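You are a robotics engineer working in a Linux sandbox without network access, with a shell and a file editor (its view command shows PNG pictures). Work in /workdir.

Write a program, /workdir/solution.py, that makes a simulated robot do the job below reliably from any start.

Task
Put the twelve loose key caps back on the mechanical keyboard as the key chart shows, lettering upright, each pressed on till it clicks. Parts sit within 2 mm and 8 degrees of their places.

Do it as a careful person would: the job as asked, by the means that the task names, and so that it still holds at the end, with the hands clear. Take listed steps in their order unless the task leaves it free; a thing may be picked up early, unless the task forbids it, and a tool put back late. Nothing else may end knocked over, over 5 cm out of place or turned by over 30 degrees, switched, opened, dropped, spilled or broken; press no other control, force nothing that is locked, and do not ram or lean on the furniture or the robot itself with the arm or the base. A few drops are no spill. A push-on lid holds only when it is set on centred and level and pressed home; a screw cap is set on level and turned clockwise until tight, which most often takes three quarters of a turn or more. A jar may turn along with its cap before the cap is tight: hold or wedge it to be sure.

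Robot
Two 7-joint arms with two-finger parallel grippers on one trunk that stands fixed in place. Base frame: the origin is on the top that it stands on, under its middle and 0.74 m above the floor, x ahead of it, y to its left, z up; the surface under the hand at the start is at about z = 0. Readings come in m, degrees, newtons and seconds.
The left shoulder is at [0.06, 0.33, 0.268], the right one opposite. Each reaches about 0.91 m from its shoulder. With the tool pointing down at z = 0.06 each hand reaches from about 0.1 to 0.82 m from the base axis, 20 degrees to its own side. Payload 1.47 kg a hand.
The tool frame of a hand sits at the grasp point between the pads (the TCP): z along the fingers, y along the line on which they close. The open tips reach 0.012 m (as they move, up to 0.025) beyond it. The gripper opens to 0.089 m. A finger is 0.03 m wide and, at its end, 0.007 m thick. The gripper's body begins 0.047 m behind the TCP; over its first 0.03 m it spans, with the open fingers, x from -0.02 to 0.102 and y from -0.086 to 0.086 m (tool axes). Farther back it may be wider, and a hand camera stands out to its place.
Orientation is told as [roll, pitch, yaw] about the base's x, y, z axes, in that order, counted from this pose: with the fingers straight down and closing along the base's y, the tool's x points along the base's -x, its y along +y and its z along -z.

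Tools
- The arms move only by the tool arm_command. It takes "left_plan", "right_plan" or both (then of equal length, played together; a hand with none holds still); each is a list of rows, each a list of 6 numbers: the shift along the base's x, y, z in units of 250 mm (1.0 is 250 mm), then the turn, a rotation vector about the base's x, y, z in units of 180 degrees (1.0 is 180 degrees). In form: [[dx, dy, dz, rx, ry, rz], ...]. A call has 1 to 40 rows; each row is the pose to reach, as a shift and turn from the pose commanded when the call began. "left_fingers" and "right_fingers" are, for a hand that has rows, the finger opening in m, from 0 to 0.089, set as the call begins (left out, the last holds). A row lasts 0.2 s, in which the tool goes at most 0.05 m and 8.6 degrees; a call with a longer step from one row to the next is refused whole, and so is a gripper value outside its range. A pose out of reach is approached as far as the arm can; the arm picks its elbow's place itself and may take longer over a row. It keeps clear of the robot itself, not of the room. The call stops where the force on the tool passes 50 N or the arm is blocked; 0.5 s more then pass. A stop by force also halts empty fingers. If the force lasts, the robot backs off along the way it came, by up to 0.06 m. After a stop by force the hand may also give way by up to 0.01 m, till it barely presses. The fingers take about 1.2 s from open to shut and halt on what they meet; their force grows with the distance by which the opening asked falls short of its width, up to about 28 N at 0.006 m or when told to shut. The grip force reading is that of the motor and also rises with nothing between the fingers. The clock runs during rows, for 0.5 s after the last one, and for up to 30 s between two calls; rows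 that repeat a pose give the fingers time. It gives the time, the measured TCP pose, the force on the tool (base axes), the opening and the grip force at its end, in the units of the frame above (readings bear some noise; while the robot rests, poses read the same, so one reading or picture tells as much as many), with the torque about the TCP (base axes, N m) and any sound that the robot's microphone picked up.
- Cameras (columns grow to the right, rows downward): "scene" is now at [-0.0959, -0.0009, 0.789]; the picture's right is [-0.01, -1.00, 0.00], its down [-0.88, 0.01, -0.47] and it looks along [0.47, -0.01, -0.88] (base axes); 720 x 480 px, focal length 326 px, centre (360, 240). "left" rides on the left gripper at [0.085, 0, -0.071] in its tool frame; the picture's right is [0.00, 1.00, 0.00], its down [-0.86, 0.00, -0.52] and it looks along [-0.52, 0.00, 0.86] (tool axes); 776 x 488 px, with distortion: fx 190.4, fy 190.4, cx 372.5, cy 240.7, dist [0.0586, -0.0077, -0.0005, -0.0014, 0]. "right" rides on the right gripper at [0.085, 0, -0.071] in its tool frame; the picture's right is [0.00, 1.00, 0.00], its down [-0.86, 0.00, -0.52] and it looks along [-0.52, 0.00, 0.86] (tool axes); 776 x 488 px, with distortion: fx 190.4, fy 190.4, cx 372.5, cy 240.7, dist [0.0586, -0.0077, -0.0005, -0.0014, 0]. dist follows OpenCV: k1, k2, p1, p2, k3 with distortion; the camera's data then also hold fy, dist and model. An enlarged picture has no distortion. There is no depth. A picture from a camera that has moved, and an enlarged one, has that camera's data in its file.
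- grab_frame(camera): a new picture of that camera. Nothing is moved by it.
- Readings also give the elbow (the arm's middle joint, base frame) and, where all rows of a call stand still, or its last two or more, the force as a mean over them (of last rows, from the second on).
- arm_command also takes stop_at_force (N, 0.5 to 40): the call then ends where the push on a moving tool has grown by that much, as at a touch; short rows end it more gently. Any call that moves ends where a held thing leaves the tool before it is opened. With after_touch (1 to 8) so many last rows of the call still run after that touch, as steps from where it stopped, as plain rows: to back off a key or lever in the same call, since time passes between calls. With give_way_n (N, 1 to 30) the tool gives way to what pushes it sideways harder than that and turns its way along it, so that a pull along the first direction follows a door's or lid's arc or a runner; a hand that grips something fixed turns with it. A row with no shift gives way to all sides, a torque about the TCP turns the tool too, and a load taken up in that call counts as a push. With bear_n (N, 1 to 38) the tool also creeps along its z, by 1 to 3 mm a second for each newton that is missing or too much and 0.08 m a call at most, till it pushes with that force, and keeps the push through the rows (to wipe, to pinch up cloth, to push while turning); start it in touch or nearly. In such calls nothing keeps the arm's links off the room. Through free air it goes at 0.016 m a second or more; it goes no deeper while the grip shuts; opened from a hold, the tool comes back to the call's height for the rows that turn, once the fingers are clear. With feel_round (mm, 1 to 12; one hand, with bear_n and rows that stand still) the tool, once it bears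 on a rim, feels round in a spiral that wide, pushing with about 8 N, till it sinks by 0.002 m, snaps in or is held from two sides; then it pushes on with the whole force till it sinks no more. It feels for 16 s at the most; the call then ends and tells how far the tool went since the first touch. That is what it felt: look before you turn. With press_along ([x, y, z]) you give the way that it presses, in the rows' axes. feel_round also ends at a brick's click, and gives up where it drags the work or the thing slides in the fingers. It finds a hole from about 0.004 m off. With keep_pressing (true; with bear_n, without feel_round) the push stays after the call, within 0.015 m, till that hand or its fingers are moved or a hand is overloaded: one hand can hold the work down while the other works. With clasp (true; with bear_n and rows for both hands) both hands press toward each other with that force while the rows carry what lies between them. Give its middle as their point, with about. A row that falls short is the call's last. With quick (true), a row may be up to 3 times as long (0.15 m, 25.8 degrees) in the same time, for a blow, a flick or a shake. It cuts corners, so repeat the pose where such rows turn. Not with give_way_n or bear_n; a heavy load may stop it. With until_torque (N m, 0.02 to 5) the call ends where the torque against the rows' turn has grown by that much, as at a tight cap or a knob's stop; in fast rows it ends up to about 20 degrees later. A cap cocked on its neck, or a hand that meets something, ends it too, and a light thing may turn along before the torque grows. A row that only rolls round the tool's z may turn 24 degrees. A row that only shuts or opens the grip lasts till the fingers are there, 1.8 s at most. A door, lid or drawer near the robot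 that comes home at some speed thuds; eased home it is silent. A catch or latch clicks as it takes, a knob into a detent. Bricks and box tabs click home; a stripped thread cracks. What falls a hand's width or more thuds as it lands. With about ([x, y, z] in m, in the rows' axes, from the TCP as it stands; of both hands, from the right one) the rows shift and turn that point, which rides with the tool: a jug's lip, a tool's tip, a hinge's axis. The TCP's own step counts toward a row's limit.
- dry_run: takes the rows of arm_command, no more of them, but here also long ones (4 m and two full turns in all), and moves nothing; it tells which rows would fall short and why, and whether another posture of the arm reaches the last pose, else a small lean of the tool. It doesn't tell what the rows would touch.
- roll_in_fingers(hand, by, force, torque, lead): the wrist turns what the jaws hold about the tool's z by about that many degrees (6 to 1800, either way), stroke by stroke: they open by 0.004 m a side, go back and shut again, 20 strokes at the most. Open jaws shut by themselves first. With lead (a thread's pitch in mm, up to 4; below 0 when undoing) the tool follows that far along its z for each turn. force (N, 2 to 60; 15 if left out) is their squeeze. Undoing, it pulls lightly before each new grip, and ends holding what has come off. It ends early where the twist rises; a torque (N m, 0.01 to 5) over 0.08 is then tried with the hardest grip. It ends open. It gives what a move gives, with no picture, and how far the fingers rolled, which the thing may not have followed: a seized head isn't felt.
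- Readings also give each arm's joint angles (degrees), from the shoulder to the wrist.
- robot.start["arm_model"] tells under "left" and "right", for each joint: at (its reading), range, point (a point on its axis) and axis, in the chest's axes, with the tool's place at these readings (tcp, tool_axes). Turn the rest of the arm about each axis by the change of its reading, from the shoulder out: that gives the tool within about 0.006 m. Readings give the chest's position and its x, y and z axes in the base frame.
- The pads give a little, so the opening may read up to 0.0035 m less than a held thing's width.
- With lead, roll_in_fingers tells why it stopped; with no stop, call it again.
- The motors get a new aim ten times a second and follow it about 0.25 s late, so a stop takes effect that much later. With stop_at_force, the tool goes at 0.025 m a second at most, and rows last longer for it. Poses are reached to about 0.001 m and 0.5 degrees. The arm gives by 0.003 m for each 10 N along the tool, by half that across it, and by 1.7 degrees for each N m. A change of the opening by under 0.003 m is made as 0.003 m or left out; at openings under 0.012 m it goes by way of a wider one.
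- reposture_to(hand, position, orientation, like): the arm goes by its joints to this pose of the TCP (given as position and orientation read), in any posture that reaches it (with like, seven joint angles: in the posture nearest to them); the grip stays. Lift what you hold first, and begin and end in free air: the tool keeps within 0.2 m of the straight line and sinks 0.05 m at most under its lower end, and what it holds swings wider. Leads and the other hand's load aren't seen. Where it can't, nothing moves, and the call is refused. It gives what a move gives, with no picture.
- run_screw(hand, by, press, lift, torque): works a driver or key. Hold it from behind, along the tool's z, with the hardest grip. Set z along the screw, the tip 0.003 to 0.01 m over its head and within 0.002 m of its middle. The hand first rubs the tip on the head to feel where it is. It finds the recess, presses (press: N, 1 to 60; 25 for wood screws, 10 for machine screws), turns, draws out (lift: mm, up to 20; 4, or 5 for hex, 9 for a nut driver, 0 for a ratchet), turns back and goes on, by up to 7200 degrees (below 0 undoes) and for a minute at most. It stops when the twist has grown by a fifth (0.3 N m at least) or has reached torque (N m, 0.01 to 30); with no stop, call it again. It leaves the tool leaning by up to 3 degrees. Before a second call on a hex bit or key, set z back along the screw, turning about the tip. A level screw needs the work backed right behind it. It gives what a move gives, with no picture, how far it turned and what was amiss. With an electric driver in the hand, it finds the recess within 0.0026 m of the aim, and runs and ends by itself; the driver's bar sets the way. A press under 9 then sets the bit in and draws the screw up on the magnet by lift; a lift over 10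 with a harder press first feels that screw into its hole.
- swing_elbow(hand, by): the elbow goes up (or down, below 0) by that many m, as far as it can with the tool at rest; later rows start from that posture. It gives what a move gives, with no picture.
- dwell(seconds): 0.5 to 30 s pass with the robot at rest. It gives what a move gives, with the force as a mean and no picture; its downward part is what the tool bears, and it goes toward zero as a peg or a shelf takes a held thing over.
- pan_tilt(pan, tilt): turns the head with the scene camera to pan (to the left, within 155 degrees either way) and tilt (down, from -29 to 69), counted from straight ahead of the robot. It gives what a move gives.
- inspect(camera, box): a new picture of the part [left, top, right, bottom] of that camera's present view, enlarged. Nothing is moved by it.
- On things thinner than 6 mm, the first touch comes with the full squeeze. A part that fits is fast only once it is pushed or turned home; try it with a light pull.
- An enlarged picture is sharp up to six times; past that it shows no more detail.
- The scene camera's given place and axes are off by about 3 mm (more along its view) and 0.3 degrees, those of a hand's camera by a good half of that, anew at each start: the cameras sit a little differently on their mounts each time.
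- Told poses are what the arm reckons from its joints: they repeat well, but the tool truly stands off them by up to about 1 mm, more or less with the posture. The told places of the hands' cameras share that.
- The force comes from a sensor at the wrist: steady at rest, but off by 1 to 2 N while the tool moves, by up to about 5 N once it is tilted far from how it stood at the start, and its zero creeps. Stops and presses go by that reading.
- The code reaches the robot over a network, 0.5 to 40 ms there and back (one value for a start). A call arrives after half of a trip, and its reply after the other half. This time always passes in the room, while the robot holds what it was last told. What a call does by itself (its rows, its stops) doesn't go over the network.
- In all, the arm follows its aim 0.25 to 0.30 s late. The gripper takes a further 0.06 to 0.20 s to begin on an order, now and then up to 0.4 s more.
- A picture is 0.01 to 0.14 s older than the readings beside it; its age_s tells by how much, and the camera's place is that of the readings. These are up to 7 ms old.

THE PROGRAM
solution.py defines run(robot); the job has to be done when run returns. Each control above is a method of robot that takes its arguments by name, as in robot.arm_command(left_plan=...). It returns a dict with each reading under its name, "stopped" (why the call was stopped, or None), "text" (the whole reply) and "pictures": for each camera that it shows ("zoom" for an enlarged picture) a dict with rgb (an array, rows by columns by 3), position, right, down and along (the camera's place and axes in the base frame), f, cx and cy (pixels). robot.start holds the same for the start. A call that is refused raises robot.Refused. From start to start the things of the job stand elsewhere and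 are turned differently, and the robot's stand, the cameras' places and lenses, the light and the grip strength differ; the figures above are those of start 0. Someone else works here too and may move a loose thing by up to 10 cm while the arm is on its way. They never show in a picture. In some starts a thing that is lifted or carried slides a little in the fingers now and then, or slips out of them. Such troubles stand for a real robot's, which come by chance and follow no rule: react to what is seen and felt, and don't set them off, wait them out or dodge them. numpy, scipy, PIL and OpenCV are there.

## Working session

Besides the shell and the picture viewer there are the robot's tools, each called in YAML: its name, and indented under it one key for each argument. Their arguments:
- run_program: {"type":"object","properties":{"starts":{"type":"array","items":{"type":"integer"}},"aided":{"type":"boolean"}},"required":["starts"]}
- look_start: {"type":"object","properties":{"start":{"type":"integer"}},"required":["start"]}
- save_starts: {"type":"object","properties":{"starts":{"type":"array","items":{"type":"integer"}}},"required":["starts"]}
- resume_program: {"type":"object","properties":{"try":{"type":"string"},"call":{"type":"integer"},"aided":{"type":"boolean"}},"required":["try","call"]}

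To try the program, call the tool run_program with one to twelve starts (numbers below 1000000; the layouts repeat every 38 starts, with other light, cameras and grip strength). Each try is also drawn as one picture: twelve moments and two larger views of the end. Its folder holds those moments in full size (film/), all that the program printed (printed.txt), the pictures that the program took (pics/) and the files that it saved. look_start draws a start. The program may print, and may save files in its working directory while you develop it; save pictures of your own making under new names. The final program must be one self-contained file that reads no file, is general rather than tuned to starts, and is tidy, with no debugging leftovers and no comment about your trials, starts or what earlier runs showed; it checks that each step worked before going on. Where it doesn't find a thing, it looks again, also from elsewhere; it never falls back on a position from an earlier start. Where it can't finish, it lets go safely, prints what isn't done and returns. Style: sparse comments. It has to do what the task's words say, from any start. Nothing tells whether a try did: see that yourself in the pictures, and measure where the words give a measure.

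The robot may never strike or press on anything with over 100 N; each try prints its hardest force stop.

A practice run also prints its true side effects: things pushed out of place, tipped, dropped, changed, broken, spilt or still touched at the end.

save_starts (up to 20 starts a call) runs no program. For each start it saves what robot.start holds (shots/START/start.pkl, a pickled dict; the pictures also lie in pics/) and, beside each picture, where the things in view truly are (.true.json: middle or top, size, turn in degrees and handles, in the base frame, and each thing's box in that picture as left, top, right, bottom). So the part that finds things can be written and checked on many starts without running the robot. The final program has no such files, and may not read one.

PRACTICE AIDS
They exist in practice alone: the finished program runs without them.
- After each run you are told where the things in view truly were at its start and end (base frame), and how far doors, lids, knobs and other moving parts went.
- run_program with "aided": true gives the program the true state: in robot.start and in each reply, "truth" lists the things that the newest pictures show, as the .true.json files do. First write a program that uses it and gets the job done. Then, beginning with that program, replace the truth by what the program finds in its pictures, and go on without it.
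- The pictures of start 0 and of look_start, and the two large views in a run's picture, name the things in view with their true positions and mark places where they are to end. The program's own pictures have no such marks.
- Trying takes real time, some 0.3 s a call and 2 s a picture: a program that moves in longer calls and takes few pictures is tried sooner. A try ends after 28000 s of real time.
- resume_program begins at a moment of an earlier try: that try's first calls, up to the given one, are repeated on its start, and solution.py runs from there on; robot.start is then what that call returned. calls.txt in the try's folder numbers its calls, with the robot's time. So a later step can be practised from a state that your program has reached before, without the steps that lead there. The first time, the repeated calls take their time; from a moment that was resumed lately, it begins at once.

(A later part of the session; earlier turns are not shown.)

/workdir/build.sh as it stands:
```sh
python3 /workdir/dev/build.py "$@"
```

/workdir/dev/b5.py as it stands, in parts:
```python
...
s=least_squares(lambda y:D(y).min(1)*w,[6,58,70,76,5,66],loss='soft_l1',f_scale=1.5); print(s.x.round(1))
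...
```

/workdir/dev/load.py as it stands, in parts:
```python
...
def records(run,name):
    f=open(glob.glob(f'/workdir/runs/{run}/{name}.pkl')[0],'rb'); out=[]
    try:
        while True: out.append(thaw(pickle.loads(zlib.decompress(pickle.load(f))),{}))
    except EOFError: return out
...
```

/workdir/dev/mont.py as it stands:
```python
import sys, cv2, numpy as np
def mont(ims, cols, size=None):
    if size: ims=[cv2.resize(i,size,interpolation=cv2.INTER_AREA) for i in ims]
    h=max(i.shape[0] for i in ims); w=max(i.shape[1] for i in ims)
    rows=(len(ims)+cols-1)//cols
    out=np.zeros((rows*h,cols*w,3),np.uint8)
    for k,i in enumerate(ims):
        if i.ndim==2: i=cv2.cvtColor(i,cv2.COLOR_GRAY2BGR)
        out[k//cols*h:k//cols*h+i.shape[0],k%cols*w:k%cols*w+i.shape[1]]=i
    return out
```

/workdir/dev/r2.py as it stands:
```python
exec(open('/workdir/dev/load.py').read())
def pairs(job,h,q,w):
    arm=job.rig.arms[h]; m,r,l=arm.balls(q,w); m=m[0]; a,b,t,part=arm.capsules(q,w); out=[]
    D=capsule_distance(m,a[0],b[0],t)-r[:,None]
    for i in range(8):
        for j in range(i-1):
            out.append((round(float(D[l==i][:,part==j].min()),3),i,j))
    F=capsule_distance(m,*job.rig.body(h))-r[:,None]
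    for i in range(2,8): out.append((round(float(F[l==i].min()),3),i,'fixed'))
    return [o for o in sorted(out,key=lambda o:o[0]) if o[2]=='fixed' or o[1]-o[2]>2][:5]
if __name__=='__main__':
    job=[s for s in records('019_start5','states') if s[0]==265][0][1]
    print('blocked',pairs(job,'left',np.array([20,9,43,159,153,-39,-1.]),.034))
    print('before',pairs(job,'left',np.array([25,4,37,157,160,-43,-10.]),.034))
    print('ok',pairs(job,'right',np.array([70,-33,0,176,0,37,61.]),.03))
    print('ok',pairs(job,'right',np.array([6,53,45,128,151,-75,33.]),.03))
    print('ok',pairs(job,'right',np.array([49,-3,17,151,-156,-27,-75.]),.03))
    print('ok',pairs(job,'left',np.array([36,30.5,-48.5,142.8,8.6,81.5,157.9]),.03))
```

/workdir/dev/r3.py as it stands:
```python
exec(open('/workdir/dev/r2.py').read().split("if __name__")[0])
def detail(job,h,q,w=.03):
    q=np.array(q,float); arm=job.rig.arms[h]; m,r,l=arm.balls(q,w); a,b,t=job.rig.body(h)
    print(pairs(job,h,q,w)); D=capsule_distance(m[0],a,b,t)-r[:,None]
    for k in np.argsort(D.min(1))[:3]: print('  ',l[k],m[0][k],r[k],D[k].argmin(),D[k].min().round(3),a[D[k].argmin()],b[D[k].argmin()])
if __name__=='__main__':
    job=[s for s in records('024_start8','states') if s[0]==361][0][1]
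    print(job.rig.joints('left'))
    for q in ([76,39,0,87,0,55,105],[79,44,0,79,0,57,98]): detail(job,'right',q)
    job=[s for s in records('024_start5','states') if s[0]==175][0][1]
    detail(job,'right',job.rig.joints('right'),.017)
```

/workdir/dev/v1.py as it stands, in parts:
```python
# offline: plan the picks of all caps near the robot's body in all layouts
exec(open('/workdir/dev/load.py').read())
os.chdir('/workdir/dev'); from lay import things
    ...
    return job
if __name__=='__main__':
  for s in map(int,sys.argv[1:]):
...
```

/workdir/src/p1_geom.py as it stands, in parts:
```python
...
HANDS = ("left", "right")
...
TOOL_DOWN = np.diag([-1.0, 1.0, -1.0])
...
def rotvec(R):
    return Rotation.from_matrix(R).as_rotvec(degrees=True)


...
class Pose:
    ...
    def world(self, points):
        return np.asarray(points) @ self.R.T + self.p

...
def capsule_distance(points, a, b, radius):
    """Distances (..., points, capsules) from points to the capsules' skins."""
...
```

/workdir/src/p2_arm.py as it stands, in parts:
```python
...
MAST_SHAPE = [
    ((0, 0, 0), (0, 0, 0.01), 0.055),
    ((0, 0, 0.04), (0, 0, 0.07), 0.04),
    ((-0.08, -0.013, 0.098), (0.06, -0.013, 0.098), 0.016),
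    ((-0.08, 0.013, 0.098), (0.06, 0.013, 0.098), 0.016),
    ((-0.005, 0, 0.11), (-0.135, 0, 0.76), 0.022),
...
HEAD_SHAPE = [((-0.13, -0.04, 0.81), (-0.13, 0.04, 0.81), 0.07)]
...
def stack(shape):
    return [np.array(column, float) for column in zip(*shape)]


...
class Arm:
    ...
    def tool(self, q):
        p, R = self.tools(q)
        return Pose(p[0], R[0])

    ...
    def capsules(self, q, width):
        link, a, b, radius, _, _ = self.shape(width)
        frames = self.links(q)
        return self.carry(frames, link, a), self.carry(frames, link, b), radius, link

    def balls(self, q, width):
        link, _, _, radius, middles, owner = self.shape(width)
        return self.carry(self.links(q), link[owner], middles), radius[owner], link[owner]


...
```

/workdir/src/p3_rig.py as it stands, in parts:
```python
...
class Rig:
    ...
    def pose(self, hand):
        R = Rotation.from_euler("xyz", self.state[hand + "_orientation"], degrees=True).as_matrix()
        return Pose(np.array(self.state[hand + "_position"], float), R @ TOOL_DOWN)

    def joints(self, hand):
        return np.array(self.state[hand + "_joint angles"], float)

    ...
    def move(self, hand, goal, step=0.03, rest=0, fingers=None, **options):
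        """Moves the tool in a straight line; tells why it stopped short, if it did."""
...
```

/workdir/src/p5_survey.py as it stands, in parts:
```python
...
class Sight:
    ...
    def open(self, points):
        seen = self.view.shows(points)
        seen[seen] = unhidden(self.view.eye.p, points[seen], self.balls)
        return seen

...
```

```bash
cd /workdir; grep -n -B3 -A0 "TROUBLE" runs/028_start5/notes.txt | cut -c1-200 | head -60; cat > dev/r6.py <<'E'
exec(open('/workdir/dev/r3.py').read().split("if __name__")[0])
S=records('028_start5','states'); job=[s for s in S if s[0]==540][0][1]
print(job.rig.joints('left'))
for q in ([42.0, 6.0, 40.0, 123.0, -42.0, 39.0, -104.0],[36.0, 9.0, 51.0, 126.0, -46.0, 34.0, -111.0],[32.0, 0.0, 49.0, 116.0, -11.0, 45.0, -142.0],[26.0, 2.0, 61.0, 119.0, -11.0, 39.0, -153.0],[26.0, -3.0, 67.0, 93.0, 17.0, 86.0, 9.0],[32.0, -2.0, 64.0, 93.0, 10.0, 82.0, 4.0],[58.0, 14.0, 21.0, 112.0, -9.0, 52.0, -138.0],[64.0, 16.0, 19.0, 115.0, -9.0, 47.0, -149.0],[46.0, 37.0, 56.0, 86.0, 130.0, -56.0, 40.0],[48.0, 37.0, 57.0, 86.0, 132.0, -58.0, 41.0],[43.0, 21.0, 44.0, 98.0, -46.0, 96.0, -42.0],[47.0, 25.0, 48.0, 100.0, -50.0, 94.0, -45.0],[44.0, 23.0, 77.0, 91.0, -29.0, 88.0, -91.0],[46.0, 24.0, 73.0, 93.0, -32.0, 83.0, -90.0]):
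    print(q, job.rig.arms['right'].tool(np.array(q)).p); detail(job,'right',q,.034)
E
python3 dev/r6.py
```

```text
201-  SPLIT @ 514 1 left [28.0, -43.0, 24.0, 152.0, -146.0, -71.0, 99.0] [29.0, -40.0, 35.0, 155.0, -145.0, -65.0, 111.0]
202-  SPLIT @ 514 0 left [28.0, -43.0, 24.0, 152.0, -146.0, -71.0, 99.0] [29.0, -42.0, 29.0, 154.0, -146.0, -68.0, 105.0]
203-  SPLIT @ 515 0 left [27.0, -43.0, 30.0, 154.0, -145.0, -69.0, 104.0] [29.0, -40.0, 35.0, 155.0, -145.0, -65.0, 111.0]
204:TROUBLE the left arm finds no way
--
212-  SPLIT @ 530 1 right [40.0, -4.0, 30.0, 104.0, -6.0, 70.0, -91.0] [45.0, -1.0, 37.0, 109.0, -6.0, 60.0, -106.0]
213-  SPLIT @ 531 1 right [46.0, -1.0, 36.0, 109.0, -6.0, 60.0, -106.0] [50.0, 2.0, 43.0, 114.0, -7.0, 51.0, -121.0]
214-  SPLIT @ 531 0 right [46.0, -1.0, 36.0, 109.0, -6.0, 60.0, -106.0] [48.0, 0.0, 40.0, 111.0, -7.0, 55.0, -114.0]
215:TROUBLE the right arm finds no way
--
224-  SPLIT @ 545 1 right [39.0, 5.0, 37.0, 120.0, -40.0, 45.0, -97.0] [36.0, 9.0, 51.0, 126.0, -46.0, 34.0, -111.0]
225-  SPLIT @ 545 0 right [39.0, 5.0, 37.0, 120.0, -40.0, 45.0, -97.0] [37.0, 7.0, 44.0, 123.0, -43.0, 40.0, -104.0]
226-  SPLIT @ 546 0 right [42.0, 6.0, 40.0, 123.0, -42.0, 39.0, -104.0] [36.0, 9.0, 51.0, 126.0, -46.0, 34.0, -111.0]
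227:TROUBLE the right arm finds no way
--
235-  SPLIT @ 559 1 right [25.0, -2.0, 44.0, 110.0, -10.0, 57.0, -122.0] [22.0, 0.0, 58.0, 116.0, -11.0, 45.0, -142.0]
236-  SPLIT @ 560 1 right [32.0, 0.0, 49.0, 116.0, -11.0, 45.0, -142.0] [20.0, 3.0, 73.0, 122.0, -12.0, 34.0, -163.0]
237-  SPLIT @ 560 0 right [32.0, 0.0, 49.0, 116.0, -11.0, 45.0, -142.0] [26.0, 2.0, 61.0, 119.0, -11.0, 39.0, -153.0]
238:TROUBLE the right arm finds no way
--
246-  SPLIT @ 575 1 right [23.0, -4.0, 64.0, 94.0, 31.0, 93.0, 20.0] [31.0, -3.0, 63.0, 93.0, 16.0, 86.0, 10.0]
247-  SPLIT @ 576 1 right [26.0, -3.0, 67.0, 93.0, 17.0, 86.0, 9.0] [39.0, -1.0, 61.0, 93.0, 2.0, 78.0, -1.0]
248-  SPLIT @ 576 0 right [26.0, -3.0, 67.0, 93.0, 17.0, 86.0, 9.0] [32.0, -2.0, 64.0, 93.0, 10.0, 82.0, 4.0]
249:TROUBLE the right arm finds no way
--
257-  SPLIT @ 589 1 right [48.0, 9.0, 19.0, 106.0, -7.0, 63.0, -119.0] [60.0, 14.0, 18.0, 112.0, -8.0, 52.0, -139.0]
258-  SPLIT @ 590 1 right [58.0, 14.0, 21.0, 112.0, -9.0, 52.0, -138.0] [71.0, 19.0, 18.0, 117.0, -9.0, 42.0, -159.0]
259-  SPLIT @ 590 0 right [58.0, 14.0, 21.0, 112.0, -9.0, 52.0, -138.0] [64.0, 16.0, 19.0, 115.0, -9.0, 47.0, -149.0]
260:TROUBLE the right arm finds no way
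--
271-  SPLIT @ 606 1 right [43.0, 37.0, 54.0, 86.0, 127.0, -53.0, 39.0] [46.0, 37.0, 56.0, 86.0, 130.0, -56.0, 40.0]
272-  SPLIT @ 607 1 right [46.0, 37.0, 56.0, 86.0, 130.0, -56.0, 40.0] [50.0, 37.0, 58.0, 86.0, 133.0, -60.0, 41.0]
273-  SPLIT @ 607 0 right [46.0, 37.0, 56.0, 86.0, 130.0, -56.0, 40.0] [48.0, 37.0, 57.0, 86.0, 132.0, -58.0, 41.0]
274:TROUBLE the right arm finds no way
--
281-  SPLIT @ 621 2 right [43.0, 21.0, 44.0, 98.0, -46.0, 96.0, -42.0] [57.0, 36.0, 60.0, 105.0, -63.0, 87.0, -55.0]
282-  SPLIT @ 621 1 right [43.0, 21.0, 44.0, 98.0, -46.0, 96.0, -42.0] [50.0, 28.0, 52.0, 101.0, -54.0, 91.0, -48.0]
283-  SPLIT @ 621 0 right [43.0, 21.0, 44.0, 98.0, -46.0, 96.0, -42.0] [47.0, 25.0, 48.0, 100.0, -50.0, 94.0, -45.0]
284:TROUBLE the right arm finds no way
--
290-  SPLIT @ 634 2 right [44.0, 23.0, 77.0, 91.0, -29.0, 88.0, -91.0] [53.0, 30.0, 61.0, 98.0, -39.0, 69.0, -88.0]
291-  SPLIT @ 634 1 right [44.0, 23.0, 77.0, 91.0, -29.0, 88.0, -91.0] [49.0, 26.0, 69.0, 94.0, -34.0, 79.0, -89.0]
292-  SPLIT @ 634 0 right [44.0, 23.0, 77.0, 91.0, -29.0, 88.0, -91.0] [46.0, 24.0, 73.0, 93.0, -32.0, 83.0, -90.0]
293:TROUBLE the right arm finds no wayTraceback (most recent call last):
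  File "/workdir/dev/r6.py", line 1, in <module>
    exec(open('/workdir/dev/r3.py').read().split("if __name__")[0])
    ~~~~^^^^^^^^^^^^^^^^^^^^^^^^^^^^^^^^^^^^^^^^^^^^^^^^^^^^^^^^^^^
  File "<string>", line 1
    exec(open('/workdir/dev/r2.py').read().split("
                                                 ^
SyntaxError: unterminated string literal (detected at line 1)
```

```bash
cd /workdir; sed -i "1s/.*/__name__='x'; exec(open('\/workdir\/dev\/r3.py').read())/" dev/r6.py; python3 dev/r6.py; sed -n 185,203p runs/028_start5/notes.txt | cut -c1-200
```

```text
[  0.1 -19.8   0.   74.7   0.  125.1  -0.1]
[42.0, 6.0, 40.0, 123.0, -42.0, 39.0, -104.0] [0.1962 0.1966 0.2012]
[(0.064, 7, 'fixed'), (0.109, 6, 'fixed'), (0.14, 4, 'fixed'), (0.141, 5, 'fixed'), (0.161, 3, 0)]
   7 [0.1426 0.2342 0.2398] 0.007 4 0.064 [0.06   0.3179 0.2681] [0.0601 0.3599 0.2681]
   7 [0.1426 0.2342 0.2398] 0.007 4 0.064 [0.06   0.3179 0.2681] [0.0601 0.3599 0.2681]
   7 [0.1419 0.2292 0.2459] 0.007 4 0.066 [0.06   0.3179 0.2681] [0.0601 0.3599 0.2681]
[36.0, 9.0, 51.0, 126.0, -46.0, 34.0, -111.0] [0.1344 0.2049 0.1753]
[(0.049, 7, 'fixed'), (0.088, 6, 'fixed'), (0.121, 5, 'fixed'), (0.125, 4, 'fixed'), (0.146, 5, 2)]
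   7 [0.0723 0.2276 0.2127] 0.007 0 0.049 [0.06   0.3299 0.0181] [0.06   0.3299 0.2081]
   7 [0.0723 0.2276 0.2127] 0.007 0 0.049 [0.06   0.3299 0.0181] [0.06   0.3299 0.2081]
   7 [0.073  0.2229 0.219 ] 0.007 4 0.051 [0.06   0.3179 0.2681] [0.0601 0.3599 0.2681]
[32.0, 0.0, 49.0, 116.0, -11.0, 45.0, -142.0] [0.1684 0.207  0.274 ]
[(0.056, 7, 'fixed'), (0.085, 6, 'fixed'), (0.141, 4, 'fixed'), (0.142, 5, 'fixed'), (0.161, 3, 0)]
   7 [0.1132 0.2324 0.3195] 0.007 4 0.056 [0.06   0.3179 0.2681] [0.0601 0.3599 0.2681]
   7 [0.1132 0.2324 0.3195] 0.007 4 0.056 [0.06   0.3179 0.2681] [0.0601 0.3599 0.2681]
   7 [0.1186 0.2299 0.3151] 0.007 4 0.059 [0.06   0.3179 0.2681] [0.0601 0.3599 0.2681]
[26.0, 2.0, 61.0, 119.0, -11.0, 39.0, -153.0] [0.107  0.2214 0.2541]
[(0.026, 7, 'fixed'), (0.071, 6, 'fixed'), (0.117, 5, 'fixed'), (0.119, 4, 'fixed'), (0.155, 5, 2)]
   7 [0.0893 0.2415 0.2528] 0.007 4 0.026 [0.06   0.3179 0.2681] [0.0601 0.3599 0.2681]
   7 [0.0879 0.2368 0.2648] 0.007 4 0.029 [0.06   0.3179 0.2681] [0.0601 0.3599 0.2681]
   7 [0.0951 0.2474 0.2401] 0.0035 4 0.03 [0.06   0.3179 0.2681] [0.0601 0.3599 0.2681]
[26.0, -3.0, 67.0, 93.0, 17.0, 86.0, 9.0] [-0.0411  0.1423  0.3919]
[(0.031, 6, 'fixed'), (0.034, 7, 'fixed'), (0.092, 5, 'fixed'), (0.103, 4, 'fixed'), (0.161, 3, 0)]
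   6 [0.0122 0.1362 0.6336] 0.043 10 0.031 [0.0099 0.248  0.5616] [0.0161 0.248  0.6606]
   7 [-0.0099  0.2314  0.471 ] 0.022 10 0.034 [0.0099 0.248  0.5616] [0.0161 0.248  0.6606]
   6 [0.0002 0.1377 0.5541] 0.038 10 0.035 [0.0099 0.248  0.5616] [0.0161 0.248  0.6606]
[32.0, -2.0, 64.0, 93.0, 10.0, 82.0, 4.0] [-0.0358  0.1568  0.3911]
[(0.029, 7, 'fixed'), (0.032, 6, 'fixed'), (0.084, 5, 'fixed'), (0.097, 4, 'fixed'), (0.161, 3, 0)]
   7 [-0.0246  0.2412  0.4802] 0.022 10 0.029 [0.0099 0.248  0.5616] [0.0161 0.248  0.6606]
   7 [-0.0212  0.2155  0.4981] 0.009 10 0.031 [0.0099 0.248  0.5616] [0.0161 0.248  0.6606]
   7 [-0.0205  0.2081  0.5018] 0.009 10 0.031 [0.0099 0.248  0.5616] [0.0161 0.248  0.6606]
[58.0, 14.0, 21.0, 112.0, -9.0, 52.0, -138.0] [0.1806 0.1879 0.1652]
[(0.071, 7, 'fixed'), (0.101, 6, 'fixed'), (0.158, 4, 'fixed'), (0.16, 3, 0), (0.16, 5, 'fixed')]
   7 [0.1378 0.2315 0.2104] 0.007 0 0.071 [0.06   0.3299 0.0181] [0.06   0.3299 0.2081]
   7 [0.1378 0.2315 0.2104] 0.007 0 0.071 [0.06   0.3299 0.0181] [0.06   0.3299 0.2081]
   7 [0.14   0.2284 0.2173] 0.007 4 0.073 [0.06   0.3179 0.2681] [0.0601 0.3599 0.2681]
[64.0, 16.0, 19.0, 115.0, -9.0, 47.0, -149.0] [0.1386 0.1922 0.1326]
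[(0.056, 7, 'fixed'), (0.068, 6, 'fixed'), (0.132, 4, 'fixed'), (0.134, 5, 'fixed'), (0.159, 3, 0)]
   7 [0.1244 0.1922 0.2594] 0.036 4 0.056 [0.06   0.3179 0.2681] [0.0601 0.3599 0.2681]
   7 [0.0857 0.2231 0.1776] 0.007 0 0.056 [0.06   0.3299 0.0181] [0.06   0.3299 0.2081]
   7 [0.0857 0.2231 0.1776] 0.007 0 0.056 [0.06   0.3299 0.0181] [0.06   0.3299 0.2081]
[46.0, 37.0, 56.0, 86.0, 130.0, -56.0, 40.0] [0.1881 0.2167 0.2063]
[(0.063, 7, 'fixed'), (0.082, 6, 'fixed'), (0.089, 5, 'fixed'), (0.12, 7, 4), (0.152, 3, 0)]
   7 [0.122  0.2178 0.2437] 0.007 4 0.063 [0.06   0.3179 0.2681] [0.0601 0.3599 0.2681]
   7 [0.122  0.2178 0.2437] 0.007 4 0.063 [0.06   0.3179 0.2681] [0.0601 0.3599 0.2681]
   7 [0.1244 0.214  0.2503] 0.007 4 0.067 [0.06   0.3179 0.2681] [0.0601 0.3599 0.2681]
[48.0, 37.0, 57.0, 86.0, 132.0, -58.0, 41.0] [0.1567 0.2111 0.207 ]
[(0.055, 7, 'fixed'), (0.065, 6, 'fixed'), (0.078, 5, 'fixed'), (0.116, 7, 4), (0.152, 3, 0)]
   7 [0.0919 0.2125 0.2466] 0.007 4 0.055 [0.06   0.3179 0.2681] [0.0601 0.3599 0.2681]
   7 [0.0919 0.2125 0.2466] 0.007 4 0.055 [0.06   0.3179 0.2681] [0.0601 0.3599 0.2681]
   7 [0.0983 0.2124 0.2427] 0.007 4 0.058 [0.06   0.3179 0.2681] [0.0601 0.3599 0.2681]
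[43.0, 21.0, 44.0, 98.0, -46.0, 96.0, -42.0] [0.2803 0.1018 0.244 ]
[(0.096, 6, 'fixed'), (0.115, 7, 'fixed'), (0.154, 5, 'fixed'), (0.158, 3, 0), (0.16, 7, 4)]
   6 [0.1469 0.2039 0.4259] 0.043 6 0.096 [0.0211 0.39   0.3763] [0.021  0.33   0.3763]
   6 [0.1563 0.2026 0.4264] 0.038 6 0.108 [0.0211 0.39   0.3763] [0.021  0.33   0.3763]
   6 [0.1456 0.1699 0.4439] 0.043 10 0.115 [0.0099 0.248  0.5616] [0.0161 0.248  0.6606]
[47.0, 25.0, 48.0, 100.0, -50.0, 94.0, -45.0] [0.2271 0.1317 0.2125]
[(0.044, 6, 'fixed'), (0.079, 7, 'fixed'), (0.115, 5, 'fixed'), (0.14, 4, 'fixed'), (0.157, 3, 0)]
   6 [0.0795 0.2122 0.3942] 0.043 6 0.044 [0.0211 0.39   0.3763] [0.021  0.33   0.3763]
   6 [0.0889 0.2128 0.3944] 0.038 6 0.053 [0.0211 0.39   0.3763] [0.021  0.33   0.3763]
   6 [0.1103 0.2002 0.3663] 0.038 4 0.073 [0.06   0.3179 0.2681] [0.0601 0.3599 0.2681]
[44.0, 23.0, 77.0, 91.0, -29.0, 88.0, -91.0] [-0.055   0.1681  0.3188]
[(0.043, 6, 'fixed'), (0.048, 5, 'fixed'), (0.072, 4, 'fixed'), (0.078, 7, 'fixed'), (0.152, 7, 4)]
   6 [-0.0535  0.0992  0.5685] 0.043 44 0.043 [-0.005  0.     0.11 ] [-0.135  0.     0.76 ]
   5 [-0.0032  0.1313  0.5747] 0.031 10 0.048 [0.0099 0.248  0.5616] [0.0161 0.248  0.6606]
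   6 [-0.087   0.1674  0.5592] 0.038 10 0.05 [0.0099 0.248  0.5616] [0.0161 0.248  0.6606]
[46.0, 24.0, 73.0, 93.0, -32.0, 83.0, -90.0] [-0.0442  0.1888  0.2954]
[(0.038, 5, 'fixed'), (0.042, 6, 'fixed'), (0.063, 7, 'fixed'), (0.071, 4, 'fixed'), (0.157, 3, 0)]
   5 [0.0027 0.142  0.5506] 0.031 10 0.038 [0.0099 0.248  0.5616] [0.0161 0.248  0.6606]
   6 [-0.0809  0.1784  0.5348] 0.038 10 0.042 [0.0099 0.248  0.5616] [0.0161 0.248  0.6606]
   6 [-0.0889  0.1747  0.5385] 0.043 10 0.044 [0.0099 0.248  0.5616] [0.0161 0.248  0.6606]
@ 475 t 498.3
F9 [0.29 0.26 0.  ] -120 Grip(side=180, lean=0, skew=0, offset=-0.005, opening=0.03, flips=False) left [  -7.  -32.   30.  173.   25.   39. -121.] 64
  travel left 2 2 off 1.9 t 501.1
  examine 9 0.991 0.130 [-0.2  0.2  0. ] -0.1
  gripped 0.016 27.5 [ 0.2 -0.5  0.1]
  in hand 9 0.971 p [ 4.7  0.1 30.6] r -0.0 w 0.016
@ 487 t 510.5
  travel left 1 1 off 2.2 t 513.0
  row [9] [ 0.1 -0.  -0. ] -0.0 -90.29
  in hand 9 0.983 p [ 4.7  0.2 30.6] r -0.1 w 0.016
  seat 9 nb [1] rubbed 0 nudge [0. 0.] True
  push True 8.1:0 7.1:-0 6.1:-0 4.0:-0 2.8:-0 0.8:0 0.7:2 -0.6:4 xy [0.1 0.1] F [-1.1  1.9  4.5] 0.016
  on slot 9 0.989 [0.1 0.1 0. ] -0.3
@ 510 t 532.9
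F8 [-0.009   0.2446 -0.    ] 7 Grip(side=90, lean=-12, skew=-15, offset=0, opening=0.034, flips=False) left [  32.  -31.   68.  164. -142.  -49.  145.] 104
  SPLIT @ 514 2 left [28.0, -43.0, 24.0, 152.0, -146.0, -71.0, 99.0] [30.0, -37.0, 46.0, 158.0, -144.0, -60.0, 122.0]
  SPLIT @ 514 1 left [28.0, -43.0, 24.0, 152.0, -146.0, -71.0, 99.0] [29.0, -40.0, 35.0, 155.0, -145.0, -65.0, 111.0]
  SPLIT @ 514 0 left [28.0, -43.0, 24.0, 152.0, -146.0, -71.0, 99.0] [29.0, -42.0, 29.0, 154.0, -146.0, -68.0, 105.0]
  SPLIT @ 515 0 left [27.0, -43.0, 30.0, 154.0, -145.0, -69.0, 104.0] [29.0, -40.0, 35.0, 155.0, -145.0, -65.0, 111.0]
```

```bash
cd /workdir; cat > dev/r6.py <<'E'
__name__='x'; exec(open('/workdir/dev/r3.py').read())
S=records('028_start5','states'); job=[s for s in S if s[0]==540][0][1]
print(job.rig.joints('right'))
for q in ([28.0, -43.0, 24.0, 152.0, -146.0, -71.0, 99.0],[27.0, -43.0, 30.0, 154.0, -145.0, -69.0, 104.0],[29.0, -40.0, 35.0, 155.0, -145.0, -65.0, 111.0],[30.0, -37.0, 46.0, 158.0, -144.0, -60.0, 122.0],[  32.,  -31.,   68.,  164., -142. , -49.,  145.]):
    print(q, job.rig.arms['left'].tool(np.array(q)).p); detail(job,'left',q,.034)
print(job.rig.arms['left'].low,job.rig.arms['left'].high)
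E
python3 dev/r6.py; grep -n -i "refus" runs/028_start5/calls.txt | head -5;  sed -n 510,520p runs/028_start5/calls.txt | cut -c1-300; cat dev/x3.py dev/xlib.py | head -80; cat dev/b5.py
```

```text
[  0.3 -20.   -0.3  74.9  -0.1 125.    0.1]
[28.0, -43.0, 24.0, 152.0, -146.0, -71.0, 99.0] [0.0477 0.1427 0.2291]
[(0.06, 7, 1), (0.064, 7, 'fixed'), (0.099, 7, 0), (0.102, 6, 1), (0.102, 7, 4)]
   7 [0.0263 0.0781 0.3319] 0.022 44 0.064 [-0.005  0.     0.11 ] [-0.135  0.     0.76 ]
   7 [0.036  0.0963 0.3429] 0.009 44 0.098 [-0.005  0.     0.11 ] [-0.135  0.     0.76 ]
   7 [0.0396 0.1033 0.3453] 0.009 44 0.106 [-0.005  0.     0.11 ] [-0.135  0.     0.76 ]
[27.0, -43.0, 30.0, 154.0, -145.0, -69.0, 104.0] [0.0385 0.1467 0.2059]
[(0.052, 7, 'fixed'), (0.054, 7, 1), (0.088, 7, 0), (0.093, 6, 1), (0.107, 7, 4)]
   7 [0.0192 0.0739 0.3035] 0.022 44 0.052 [-0.005  0.     0.11 ] [-0.135  0.     0.76 ]
   7 [0.0279 0.0917 0.3159] 0.009 44 0.086 [-0.005  0.     0.11 ] [-0.135  0.     0.76 ]
   7 [0.0311 0.0987 0.3188] 0.009 44 0.094 [-0.005  0.     0.11 ] [-0.135  0.     0.76 ]
[29.0, -40.0, 35.0, 155.0, -145.0, -65.0, 111.0] [0.0298 0.1487 0.1821]
[(0.041, 7, 'fixed'), (0.054, 7, 1), (0.081, 7, 0), (0.088, 6, 1), (0.115, 7, 4)]
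   7 [0.0123 0.0689 0.2744] 0.022 44 0.041 [-0.005  0.     0.11 ] [-0.135  0.     0.76 ]
   7 [0.0201 0.0862 0.2881] 0.009 44 0.074 [-0.005  0.     0.11 ] [-0.135  0.     0.76 ]
   7 [0.023  0.0931 0.2915] 0.009 44 0.081 [-0.005  0.     0.11 ] [-0.135  0.     0.76 ]
[30.0, -37.0, 46.0, 158.0, -144.0, -60.0, 122.0] [0.0107 0.1688 0.1398]
[(0.036, 7, 'fixed'), (0.051, 7, 1), (0.065, 7, 0), (0.075, 6, 1), (0.105, 6, 'fixed')]
   7 [-0.0048  0.077   0.2205] 0.022 44 0.036 [-0.005  0.     0.11 ] [-0.135  0.     0.76 ]
   7 [0.0014 0.0928 0.2366] 0.009 44 0.067 [-0.005  0.     0.11 ] [-0.135  0.     0.76 ]
   7 [0.0037 0.0994 0.241 ] 0.009 44 0.074 [-0.005  0.     0.11 ] [-0.135  0.     0.76 ]
[32.0, -31.0, 68.0, 164.0, -142.0, -49.0, 145.0] [-0.0095  0.2311  0.0696]
[(0.034, 7, 0), (0.057, 6, 1), (0.057, 7, 1), (0.057, 6, 'fixed'), (0.069, 6, 0)]
   6 [0.011  0.1104 0.2978] 0.043 44 0.057 [-0.005  0.     0.11 ] [-0.135  0.     0.76 ]
   7 [-0.0247  0.1252  0.1309] 0.022 43 0.079 [-0.08   0.013  0.098] [0.06  0.013 0.098]
   6 [0.0117 0.1302 0.2866] 0.036 44 0.082 [-0.005  0.     0.11 ] [-0.135  0.     0.76 ]
[-175. -116. -175.   -3. -175.  -95. -175.] [175. 118. 175. 181. 175. 178. 175.]
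510 532.9 s inspect
511 534.7 s arm_command
512 536.0 s arm_command
513 538.7 s reposture_to
514 541.0 s reposture_to
515 541.9 s reposture_to
516 543.1 s arm_command
517 545.0 s reposture_to
518 546.7 s reposture_to
519 548.4 s reposture_to
520 550.0 s reposture_to
def experiment(job):
    rig = job.rig; rig.state = rig.robot.start
    rig.state = rig.robot.dwell(seconds=0.5)
    show = lambda: print({k: v for k, v in rig.state.items() if k.endswith(("force", "angles", "position", "torque")) or k in ("stopped", "t")})
    show()
    q = np.array([40.0, 13.0, 41.0, 124.0, -63.0, 33.0, -89.0])
    print(rig.reposture("right", q, None, 0)); show()
    print([l for l in rig.state['text'].split('\n') if not l.startswith(('left_','right_','chest'))])
    print(rig.reposture("right", q, None, 0)); show()
import numpy as np, time, cv2, pickle
from scipy.spatial.transform import Rotation as Rot
np.set_printoptions(precision=4,suppress=True,linewidth=200)
R0=np.diag([-1.,1,-1])
def rz(a): return Rot.from_euler('z',a,degrees=True).as_matrix()
def ry(a): return Rot.from_euler('y',a,degrees=True).as_matrix()
def rx(a): return Rot.from_euler('x',a,degrees=True).as_matrix()
def down(yaw): return rz(yaw)@R0
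class X:
    def __init__(s,robot):
        s.r=robot; s.last=robot.start; s.cmd={}
        for h in('left','right'): s.sync(h)
    def pose(s,h):
        return np.array(s.last[h+'_position']),Rot.from_euler('xyz',s.last[h+'_orientation'],degrees=True).as_matrix()@R0
    def sync(s,h): s.cmd[h]=s.pose(h)
    def show(s,h,tag=''):
        l=s.last
        extra={k:v for k,v in l.items() if not k.startswith(('left_','right_','chest','head','left joints','right joints')) and k not in('text','truth','pictures','t','arm_model') and v}
        print(tag,'t',l['t'],l[h+'_position'],l[h+'_orientation'],'F',l[h+'_force'],'w',l[h+'_width'],l[h+'_grasp_force'],'q',l[h+'_joint angles'],extra)
    def go(s,h,p=None,R=None,w=None,step=0.03,hold=0,tag='',**kw):
        p0,Ra=s.cmd[h]
        p=p0 if p is None else np.array(p,float); R=Ra if R is None else R
        rv=Rot.from_matrix(R@Ra.T).as_rotvec(degrees=True); d=p-p0
        n=int(max(1,np.ceil(np.linalg.norm(d)/step),np.ceil(np.linalg.norm(rv)/8)))
        rows=[list(np.r_[d/.25,rv/180]*(i+1)/n) for i in range(n)]
        rows+=[rows[-1]]*hold
        a={h+'_plan':rows}
        if w is not None: a[h+'_fingers']=w
        s.last=s.r.arm_command(**a,**kw)
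        s.cmd[h]=(p,R)
        if s.last['stopped'] or kw: s.sync(h)
        if tag is not None: s.show(h,tag)
        return s.last
    def rel(s,h,d,**kw): return s.go(h,s.cmd[h][0]+np.array(d),**kw)
    def fine(s,h,p,n=2):
        for i in range(n):
            e=np.array(p)-s.pose(h)[0]
            if np.abs(e).max()<0.00015: break
            s.rel(h,e,hold=2,tag=None)
    def rep(s,h,p,R,like=None,tag='rep'):
        a=dict(hand=h,position=list(map(float,p)),orientation=list(Rot.from_matrix(R@R0.T).as_euler('xyz',degrees=True)))
        if like is not None: a['like']=list(map(float,like))
        try: s.last=s.r.reposture_to(**a)
        except s.r.Refused as e: print('REFUSED',e); return False
        s.cmd[h]=(np.array(p,float),R); s.show(h,tag); return True
    def zoom(s,cam,box): return s.r.inspect(camera=cam,box=[int(b) for b in box])
    def caps(s,r=None):
        r=r or s.last
        return [(t['centre'],t['yaw'],t['tilt']) for t in r['truth'] if t['name']=='key cap']
exec(open('/workdir/dev/b4.py').read().split("def D(x)")[0])
import re
extra=[]
for p in records('025_start33','probes'):
    m=re.search(r"short: row 2 \(row 2: the arm would meet the robot's body; short by ([\d.]+) m",p['text'])
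    if m and float(m[1])<.147 and p['lean']!=-10:
        d=p['b'].p-p['a'].p; extra.append(dict(p=p['b'].p-d/norm(d)*float(m[1]),R=p['b'].R,centre=p['centre'],width=.03,az=p['az'],lean=p['lean'],z=p['z']))
Pb,r,own=prep(base+extra); w=np.r_[np.ones(len(base)),[4 if abs(e['az'])>100 else 1 for e in extra]]
def D(y,P=Pb):
    a=np.array([[y[0],0,y[1]],[y[4],0,100]]); b=np.array([[y[0],0,y[2]],[y[4],0,210]])
    return (capsule_distance(P,a,b,np.array([y[3],y[5]])).min(2)-r)
s=least_squares(lambda y:D(y).min(1)*w,[6,58,70,76,5,66],loss='soft_l1',f_scale=1.5); print(s.x.round(1))
d=D(s.x).min(1); print(np.percentile(d,[2,10,25,50,75,90,98]).round(1)); k=own[D(s.x).argmin(1)]
print({int(j):(int((k==j).sum()),float(np.median(d[k==j]).round(1)),float(d[k==j].std().round(1))) for j in np.unique(k)})
print([(e['az'],e['lean'],e['z'],round(float(x),1)) for e,x in zip(extra,d[len(base):])])
```

```bash
cd /workdir; cat > dev/x4.py <<'E'
def experiment(job):
    rig = job.rig; rig.state = rig.robot.start
    hand = "left"; arm = rig.arms[hand]; rig.aim = {h: rig.pose(h) for h in HANDS}
    def attempt(q):
        goal = arm.tool(q)
        o = Rotation.from_matrix(goal.R @ TOOL_DOWN).as_euler("xyz", degrees=True)
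        aim = rig.aim[hand]
        row = np.r_[(goal.p - aim.p) / 0.25, rotvec(goal.R @ aim.R.T) / 180]
        print("dry", rig.robot.dry_run(**{hand + "_plan": [row.tolist()]})["text"][:300])
        try:
            rig.state = rig.robot.reposture_to(hand=hand, position=goal.p.tolist(), orientation=o.tolist(), like=q.tolist()); rig.aim[hand] = goal
            print("ok", rig.joints(hand), q)
        except rig.robot.Refused as e:
            print("refused", str(e)[:300])
            print("cart", rig.move(hand, goal, step=0.02), rig.joints(hand), q)
    a = rig.joints(hand); b = np.array([30.0, -37.0, 46.0, 158.0, -144.0, -60.0, 122.0]); c = np.array([32., -31., 68., 164., -142., -49., 145.])
    for q in list(np.linspace(a, b, 4)[1:]) + list(np.linspace(b, c, 4)[1:]):
        attempt(q)
E
sh build.sh exp=x4.py resume=028_start5:510
```

```text
1721 lines
```

resume_program:
  try: "028_start5"
  call: 515

```text
start 5: the program ran to its end; ended at 549 s after 18 calls; force stops 0; side effects: none; picture: runs/029_start5/film.png
truly, at the start (base frame, m): key cap middle [0.168, 0.29, 0.006], turned 165.0 degrees; key cap middle [0.263, -0.256, 0.006], turned -90.0 degrees; key cap middle [0.02, -0.227, 0.006], turned 100.0 degrees; key cap middle [0.031, -0.087, 0.006], turned -98.0 degrees; key cap middle [0.403, 0.301, 0.006], turned 43.0 degrees; key cap middle [0.322, -0.04, 0.006], turned -109.0 degrees; key cap middle [-0.009, 0.245, 0.006], turned 7.0 degrees; key cap middle [0.04, 0.255, 0.006], turned 96.0 degrees; key cap middle [0.329, 0.157, 0.006], turned 169.0 degrees; key cap middle [0.143, -0.282, 0.006], turned -145.0 degrees; key cap middle [0.28, -0.115, 0.006], turned -141.0 degrees; key chart middle [0.44, 0.042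, 0.089], turned -88.0 degrees; mechanical keyboard middle [0.18, 0.05, 0.018], turned -90.0 degrees; colour ink cartridge middle [0.221, 0.749, 0.11], turned -90.0 degrees; inkjet printer middle [0.24, 0.76, 0.063], turned -90.0 degrees
truly, at the end (base frame, m): key cap middle [0.235, 0.176, 0.03], turned -90.0 degrees; key cap middle [0.235, 0.157, 0.03], turned -90.0 degrees; key cap middle [0.235, 0.138, 0.03], turned -90.0 degrees; key cap middle [0.235, 0.119, 0.03], turned -90.0 degrees; key cap middle [0.031, -0.087, 0.006], turned -98.0 degrees; key cap middle [0.235, 0.071, 0.03], turned -90.0 degrees; key cap middle [0.235, 0.052, 0.03], turned -90.0 degrees; key cap middle [-0.009, 0.245, 0.006], turned 7.0 degrees; key cap middle [0.235, 0.005, 0.03], turned -91.0 degrees; key cap middle [0.235, -0.014, 0.03], turned -90.0 degrees; key cap middle [0.235, -0.033, 0.03], turned -90.0 degrees; key cap middle [0.235, -0.052, 0.03], turned -90.0 degrees; mechanical keyboard middle [0.18, 0.05, 0.018], turned -90.0 degrees
dry every row is in reach
refused it found no way there; nothing moved
cart None [  34.7  -37.8   31.8  154.7 -147.7  -63.3  114.5] [  28.2     -40.8      35.6667  155.2    -144.6667  -65.8     109.9333]
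dry every row is in reach
refused it found no way there; nothing moved
cart None [  39.5  -33.8   34.2  155.8 -149.3  -59.   123.5] [  29.1     -38.9      40.8333  156.6    -144.3333  -62.9     115.9667]
dry every row is in reach
refused it found no way there; nothing moved
cart None [  46.2  -28.9   36.   156.4 -152.5  -54.5  135. ] [  30.  -37.   46.  158. -144.  -60.  122.]
dry every row is in reach
refused it found no way there; nothing moved
cart None [  52.6  -23.2   38.8  157.9 -155.8  -49.3  148.3] [  30.6667  -35.       53.3333  160.     -143.3333  -56.3333  129.6667]
dry every row is in reach
refused it found no way there; nothing moved
cart None [  50.7  -20.6   47.7  160.1 -155.4  -45.7  155.9] [  31.3333  -33.       60.6667  162.     -142.6667  -52.6667  137.3333]
dry every row is in reach
refused it found no way there; nothing moved
cart None [  57.4  -13.2   50.6  161.3 -160.9  -40.5  171.9] [  32.  -31.   68.  164. -142.  -49.  145.]
```

```bash
cd /workdir; ls runs; cat > dev/r7.py <<'E'
exec(open('/workdir/dev/load.py').read())
import re
job=records('028_start5','states')[0][1]
acc=[]
for f in sorted(glob.glob('/workdir/runs/0*/moves.txt')):
    last={}
    for l in open(f):
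        w=l.split(); h={'l':'left','r':'right'}[w[3]]
        m=re.search(r' w ([\d.]+) \[([-\d\s]+)\](.*)',l)
        if not m: continue
        q=np.array(m[2].split(),float); o=HANDS[h=='left']
        if w[2]=='rep' and not m[3].strip() and o in last and h in last: acc.append((f.split('/')[3],w[0],h,last[h][0],q,float(m[1]),last[o]))
        last[h]=(q,float(m[1]))
print(len(acc))
def cats(h,q,w,oq,ow):
    arm=job.rig.arms[h]; oth=job.rig.arms[HANDS[h=='left']]
    m,r,l=arm.balls(q,w); out={}
    def put(name,D,part,groups):
        for g,sel in (('grip',l==7),('wrist',(l==5)|(l==6)),('fore',(l==3)|(l==4))):
            for pn,ps in groups:
                out[f'{g}-{name}{pn}']=D[:,sel][:,:,np.isin(part,ps)].min((1,2))
    a,b,t=stack(MAST_SHAPE+HEAD_SHAPE); put('mast',capsule_distance(m,a,b,t)-r[:,None],np.arange(len(a)),[('foot',[0,1,2,3]),('',[4]),('head',[5])])
    a,b,t,p=oth.capsules(oq,ow); put('other',capsule_distance(m,a[0],b[0],t)-r[:,None],p,[('0',[0]),('1',[1]),('2',[2]),('3',[3]),('4',[4]),('5+',[5,6,7])])
    a,b,t,p=arm.capsules(q,w); put('own',capsule_distance(m,a,b,t)-r[:,None],p,[('0',[0]),('1',[1]),('2',[2])])
    return out
if __name__=='__main__':
    C=[cats(h,q[None],w,*o) for _,_,h,q0,q,w,o in acc]
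    for k in C[0]:
        v=np.array([c[k][0] for c in C]); i=np.argsort(v)[:5]
        print(k,(v[i]*1000).round().astype(int),[acc[j][:2] for j in i[:2]])
E
python3 dev/r7.py
```

```text
003_start8
004_start0
005_start0
006_start0
007_start0
008_start0
009_start26
010_start13
011_start37
012_start37
013_start0
013_start21
013_start3
014_start11
014_start12
014_start17
014_start22
014_start26
014_start27
014_start30
014_start33
014_start34
014_start35
014_start5
014_start8
015_start37
016_start37
017_start37
018_start17
018_start29
018_start33
018_start37
019_start33
019_start34
019_start5
019_start8
020_start5
021_start5
022_start5
023_start5
024_start34
024_start5
024_start8
025_start33
026_start33
027_start16
028_start30
028_start34
028_start5
028_start8
029_start5
503
grip-mastfoot [27 27 28 30 30] [('028_start8', '361'), ('028_start8', '360')]
grip-mast [25 29 33 41 41] [('028_start5', '459'), ('028_start8', '348')]
grip-masthead [ 23  25  59 189 193] [('028_start8', '347'), ('028_start8', '346')]
wrist-mastfoot [ 25  94 109 109 114] [('028_start5', '460'), ('025_start33', '67')]
wrist-mast [23 26 27 33 33] [('028_start5', '347'), ('025_start33', '98')]
wrist-masthead [ 59  83  85  91 109] [('028_start8', '348'), ('028_start5', '633')]
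fore-mastfoot [127 199 206 212 212] [('028_start30', '336'), ('028_start8', '414')]
fore-mast [33 59 65 65 72] [('028_start30', '335'), ('028_start30', '334')]
fore-masthead [119 128 130 133 147] [('028_start5', '633'), ('028_start5', '636')]
grip-other0 [30 33 38 41 42] [('028_start8', '414'), ('024_start8', '316')]
grip-other1 [26 26 32 56 57] [('028_start8', '414'), ('024_start8', '316')]
grip-other2 [25 26 26 32 33] [('024_start8', '505'), ('028_start8', '251')]
grip-other3 [38 59 64 76 80] [('028_start5', '576'), ('028_start5', '575')]
grip-other4 [32 34 44 50 52] [('028_start5', '636'), ('028_start5', '576')]
grip-other5+ [ 59  72  75  91 157] [('028_start5', '610'), ('028_start5', '609')]
wrist-other0 [43 49 56 64 66] [('028_start8', '414'), ('024_start8', '316')]
wrist-other1 [28 35 38 39 40] [('028_start8', '414'), ('024_start8', '316')]
wrist-other2 [17 19 20 25 30] [('028_start8', '251'), ('024_start8', '258')]
wrist-other3 [69 72 72 77 79] [('028_start5', '576'), ('028_start5', '634')]
wrist-other4 [31 37 38 38 39] [('028_start5', '576'), ('028_start5', '637')]
wrist-other5+ [128 133 136 141 142] [('028_start5', '609'), ('028_start5', '605')]
fore-other0 [177 184 190 192 198] [('028_start8', '414'), ('024_start8', '316')]
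fore-other1 [136 143 148 150 150] [('028_start8', '414'), ('024_start8', '316')]
fore-other2 [ 98 121 147 155 160] [('028_start30', '336'), ('028_start30', '335')]
fore-other3 [191 194 194 194 196] [('028_start8', '414'), ('024_start8', '316')]
fore-other4 [177 191 192 196 198] [('028_start5', '607'), ('028_start8', '425')]
fore-other5+ [229 236 236 237 237] [('028_start8', '425'), ('024_start8', '316')]
grip-own0 [42 42 45 45 50] [('024_start8', '295'), ('025_start33', '54')]
grip-own1 [52 54 54 55 57] [('025_start33', '38'), ('025_start33', '22')]
grip-own2 [75 83 90 96 99] [('024_start8', '295'), ('024_start8', '296')]
wrist-own0 [66 79 89 92 95] [('024_start34', '412'), ('024_start34', '410')]
wrist-own1 [49 50 51 52 59] [('024_start34', '410'), ('024_start34', '412')]
wrist-own2 [50 51 51 52 57] [('028_start8', '210'), ('027_start16', '616')]
fore-own0 [128 130 130 130 132] [('028_start30', '336'), ('027_start16', '923')]
fore-own1 [80 80 85 86 88] [('027_start16', '616'), ('027_start16', '451')]
fore-own2 [-86 -86 -86 -86 -86] [('024_start34', '6'), ('024_start34', '8')]
```

```bash
cd /workdir; cat > dev/r8.py <<'E'
__name__='x'; exec(open('/workdir/dev/r7.py').read())
R=[('left',[27,-43,30,154,-145,-69,104],[29,-40,35,155,-145,-65,111]),('right',[46,-1,36,109,-6,60,-106],[48,0,40,111,-7,55,-114]),('right',[42,6,40,123,-42,39,-104],[36,9,51,126,-46,34,-111]),
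('right',[32,0,49,116,-11,45,-142],[26,2,61,119,-11,39,-153]),('right',[26,-3,67,93,17,86,9],[32,-2,64,93,10,82,4]),('right',[58,14,21,112,-9,52,-138],[64,16,19,115,-9,47,-149]),('right',[46,37,56,86,130,-56,40],[48,37,57,86,132,-58,41]),('right',[43,21,44,98,-46,96,-42],[47,25,48,100,-50,94,-45]),('right',[44,23,77,91,-29,88,-91],[46,24,73,93,-32,83,-90])]
def line(h,q):
    t=job.rig.arms[h].tool(np.array(q,float)); o=job.rig.arms[HANDS[h=='left']]
    P=t.world([[0,0,0],[0,0,-.05],[0,0,-.1],[0,0,-.15],[0,0,-.2],[.09,0,-.08]])
    s=o.shoulder
    D=capsule_distance(P,np.array([[s[0],s[1],0],[-.005,0,.11]]),np.array([s,[-.135,0,.76]]),np.zeros(2))
    return f'{h[0]} tcp {t.p.round(2)} z {t.R[:,2].round(1)} x {t.R[:,0].round(1)} other {(D[:,0]*1000).round().astype(int)} mast {(D[:,1]*1000).round().astype(int)}', D
for h,a,b in R: print('ok ',line(h,a)[0]); print('REF',line(h,b)[0])
L=[(line(h,q),n,c,w) for n,c,h,q0,q,w,o in acc]
print()
for k in (0,1):
    for x in sorted(L,key=lambda x:x[0][1][:,k].min())[:7]: print(x[1:],x[0][0])
E
python3 dev/r8.py
```

```text
503
ok  l tcp [0.04 0.15 0.21] z [-0.2 -0.1 -1. ] x [-0.4 -0.9  0.2] other [477 484 492 505 522 409] mast [159 173 187 203 219  97]
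REF l tcp [0.03 0.15 0.18] z [-0.1 -0.1 -1. ] x [-0.3 -0.9  0.1] other [480 483 487 495 507 404] mast [156 166 177 189 202  86]
ok  r tcp [0.15 0.19 0.3 ] z [ 0.1  0.2 -1. ] x [-1.  -0.2 -0.2] other [174 195 225 261 301 201] mast [266 262 258 254 251 189]
REF r tcp [0.1  0.2  0.29] z [ 0.1  0.2 -1. ] x [-0.9 -0.4 -0.2] other [135 160 194 235 278 206] mast [244 237 230 223 218 159]
ok  r tcp [0.2 0.2 0.2] z [ 0.4  0.3 -0.9] x [-0.7 -0.5 -0.5] other [191 187 188 201 224 205] mast [291 274 256 238 221 180]
REF r tcp [0.13 0.2  0.18] z [ 0.3  0.3 -0.9] x [-0.5 -0.7 -0.5] other [145 154 165 183 211 216] mast [254 236 218 200 183 141]
ok  r tcp [0.17 0.21 0.27] z [ 0.2  0.3 -0.9] x [-0.6 -0.7 -0.4] other [164 178 204 237 276 220] mast [289 279 268 259 250 185]
REF r tcp [0.11 0.22 0.25] z [ 0.1  0.4 -0.9] x [-0.4 -0.9 -0.4] other [118 137 168 207 250 215] mast [261 248 236 224 214 156]
ok  r tcp [-0.04  0.14  0.39] z [-0.2  0.  -1. ] x [ 0.1  1.  -0. ] other [246 271 301 336 375 236] mast [144 147 153 162 173 238]
REF r tcp [-0.04  0.16  0.39] z [-0.2  0.1 -1. ] x [-0.   1.   0.1] other [233 263 298 337 378 244] mast [159 158 159 163 168 245]
ok  r tcp [0.18 0.19 0.17] z [ 0.  0. -1.] x [-0.7 -0.7 -0.1] other [186 187 187 193 211 211] mast [269 273 277 281 285 186]
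REF r tcp [0.14 0.19 0.13] z [ 0.   0.1 -1. ] x [-0.5 -0.8 -0.1] other [159 160 162 164 177 219] mast [241 244 247 251 255 157]
ok  r tcp [0.19 0.22 0.21] z [ 0.2  0.4 -0.9] x [-0.2 -0.9 -0.4] other [171 178 190 212 243 241] mast [301 288 275 264 253 210]
REF r tcp [0.16 0.21 0.21] z [ 0.1  0.3 -0.9] x [-0.2 -0.9 -0.4] other [153 163 178 203 236 236] mast [276 264 254 244 235 184]
ok  r tcp [0.28 0.1  0.24] z [ 0.5 -0.4 -0.8] x [-0.5  0.5 -0.7] other [317 285 257 236 225 197] mast [323 313 306 302 299 283]
REF r tcp [0.23 0.13 0.21] z [ 0.6 -0.3 -0.8] x [-0.7  0.3 -0.7] other [259 228 199 178 170 154] mast [281 271 264 260 258 237]
ok  r tcp [-0.06  0.17  0.32] z [ 0.1  0.  -1. ] x [-0.8 -0.6 -0.1] other [205 226 255 290 329 315] mast [168 168 168 168 168 141]
REF r tcp [-0.04  0.19  0.3 ] z [ 0.2  0.  -1. ] x [-0.8 -0.5 -0.2] other [178 197 226 262 302 287] mast [189 187 185 182 180 156]

('028_start30', '330', 0.0173) l tcp [ 0.16 -0.25  0.09] z [-0.  -0.6 -0.8] x [-0.2  0.8 -0.6] other [124 146 171 197 225 213] mast [299 274 255 239 226 196]
('028_start8', '414', 0.03) r tcp [0.18 0.37 0.07] z [-0. -0. -1.] x [ 0.3  0.9 -0. ] other [124 124 125 126 126 193] mast [413 412 416 421 426 503]
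('025_start33', '98', 0.0304) r tcp [0.03 0.21 0.11] z [ 0.1  0.5 -0.9] x [-0.2 -0.8 -0.5] other [125 150 176 201 227 243] mast [211 188 164 141 119  95]
('028_start30', '317', 0.0343) l tcp [ 0.1  -0.21  0.07] z [-0.2 -0.5 -0.8] x [ 0.2  0.8 -0.6] other [126 153 181 209 237 245] mast [237 213 198 189 184 168]
('024_start8', '316', 0.0304) r tcp [0.18 0.37 0.07] z [-0. -0. -1.] x [ 0.3  0.9 -0. ] other [129 129 129 129 130 196] mast [414 413 417 422 427 504]
('028_start8', '425', 0.016) r tcp [0.19 0.36 0.09] z [ 0.  0. -1.] x [0.6 0.8 0. ] other [136 135 133 132 132 208] mast [409 408 412 415 419 500]
('028_start30', '316', 0.0343) l tcp [ 0.12 -0.21  0.06] z [-0.1 -0.5 -0.8] x [ 0.2  0.8 -0.6] other [133 160 188 215 242 251] mast [249 225 210 201 196 181]
('028_start5', '459', 0.0336) l tcp [0.11 0.13 0.15] z [-0.2  0.7 -0.7] x [-0.9 -0.4 -0.1] other [458 426 395 364 335 371] mast [173 163 160 166 178  71]
('027_start16', '923', 0.0304) r tcp [ 0.03 -0.15  0.14] z [ 0.  0. -1.] x [-0.6  0.8  0. ] other [483 483 484 485 491 417] mast [156 160 164 168 173  79]
('028_start8', '348', 0.0346) r tcp [-0.11 -0.08  0.6 ] z [ 0.1  0.7 -0.7] x [-0.5 -0.6 -0.7] other [554 603 652 701 750 653] mast [ 83 118 153 189 224 200]
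('025_start33', '86', 0.03) l tcp [0.03 0.2  0.11] z [ 0.1  0.5 -0.9] x [-0.2 -0.8 -0.5] other [535 511 488 464 442 424] mast [206 182 159 136 114  90]
('028_start5', '460', 0.0336) l tcp [0.05 0.21 0.05] z [-0.1  0.8 -0.6] x [-0.1  0.6  0.8] other [539 498 458 417 377 526] mast [223 180 141 111  91 206]
('028_start8', '361', 0.0167) r tcp [-0.06 -0.08  0.13] z [ 0.3  0.3 -0.9] x [-0.6 -0.7 -0.4] other [424 443 462 481 503 531] mast [ 91 107 122 138 154 200]
('028_start5', '347', 0.0339) l tcp [ 0.02 -0.2   0.06] z [ 0.1 -0.4 -0.9] x [-0.2  0.9 -0.4] other [134 154 174 193 213 248] mast [210 184 165 147 129  91]
```

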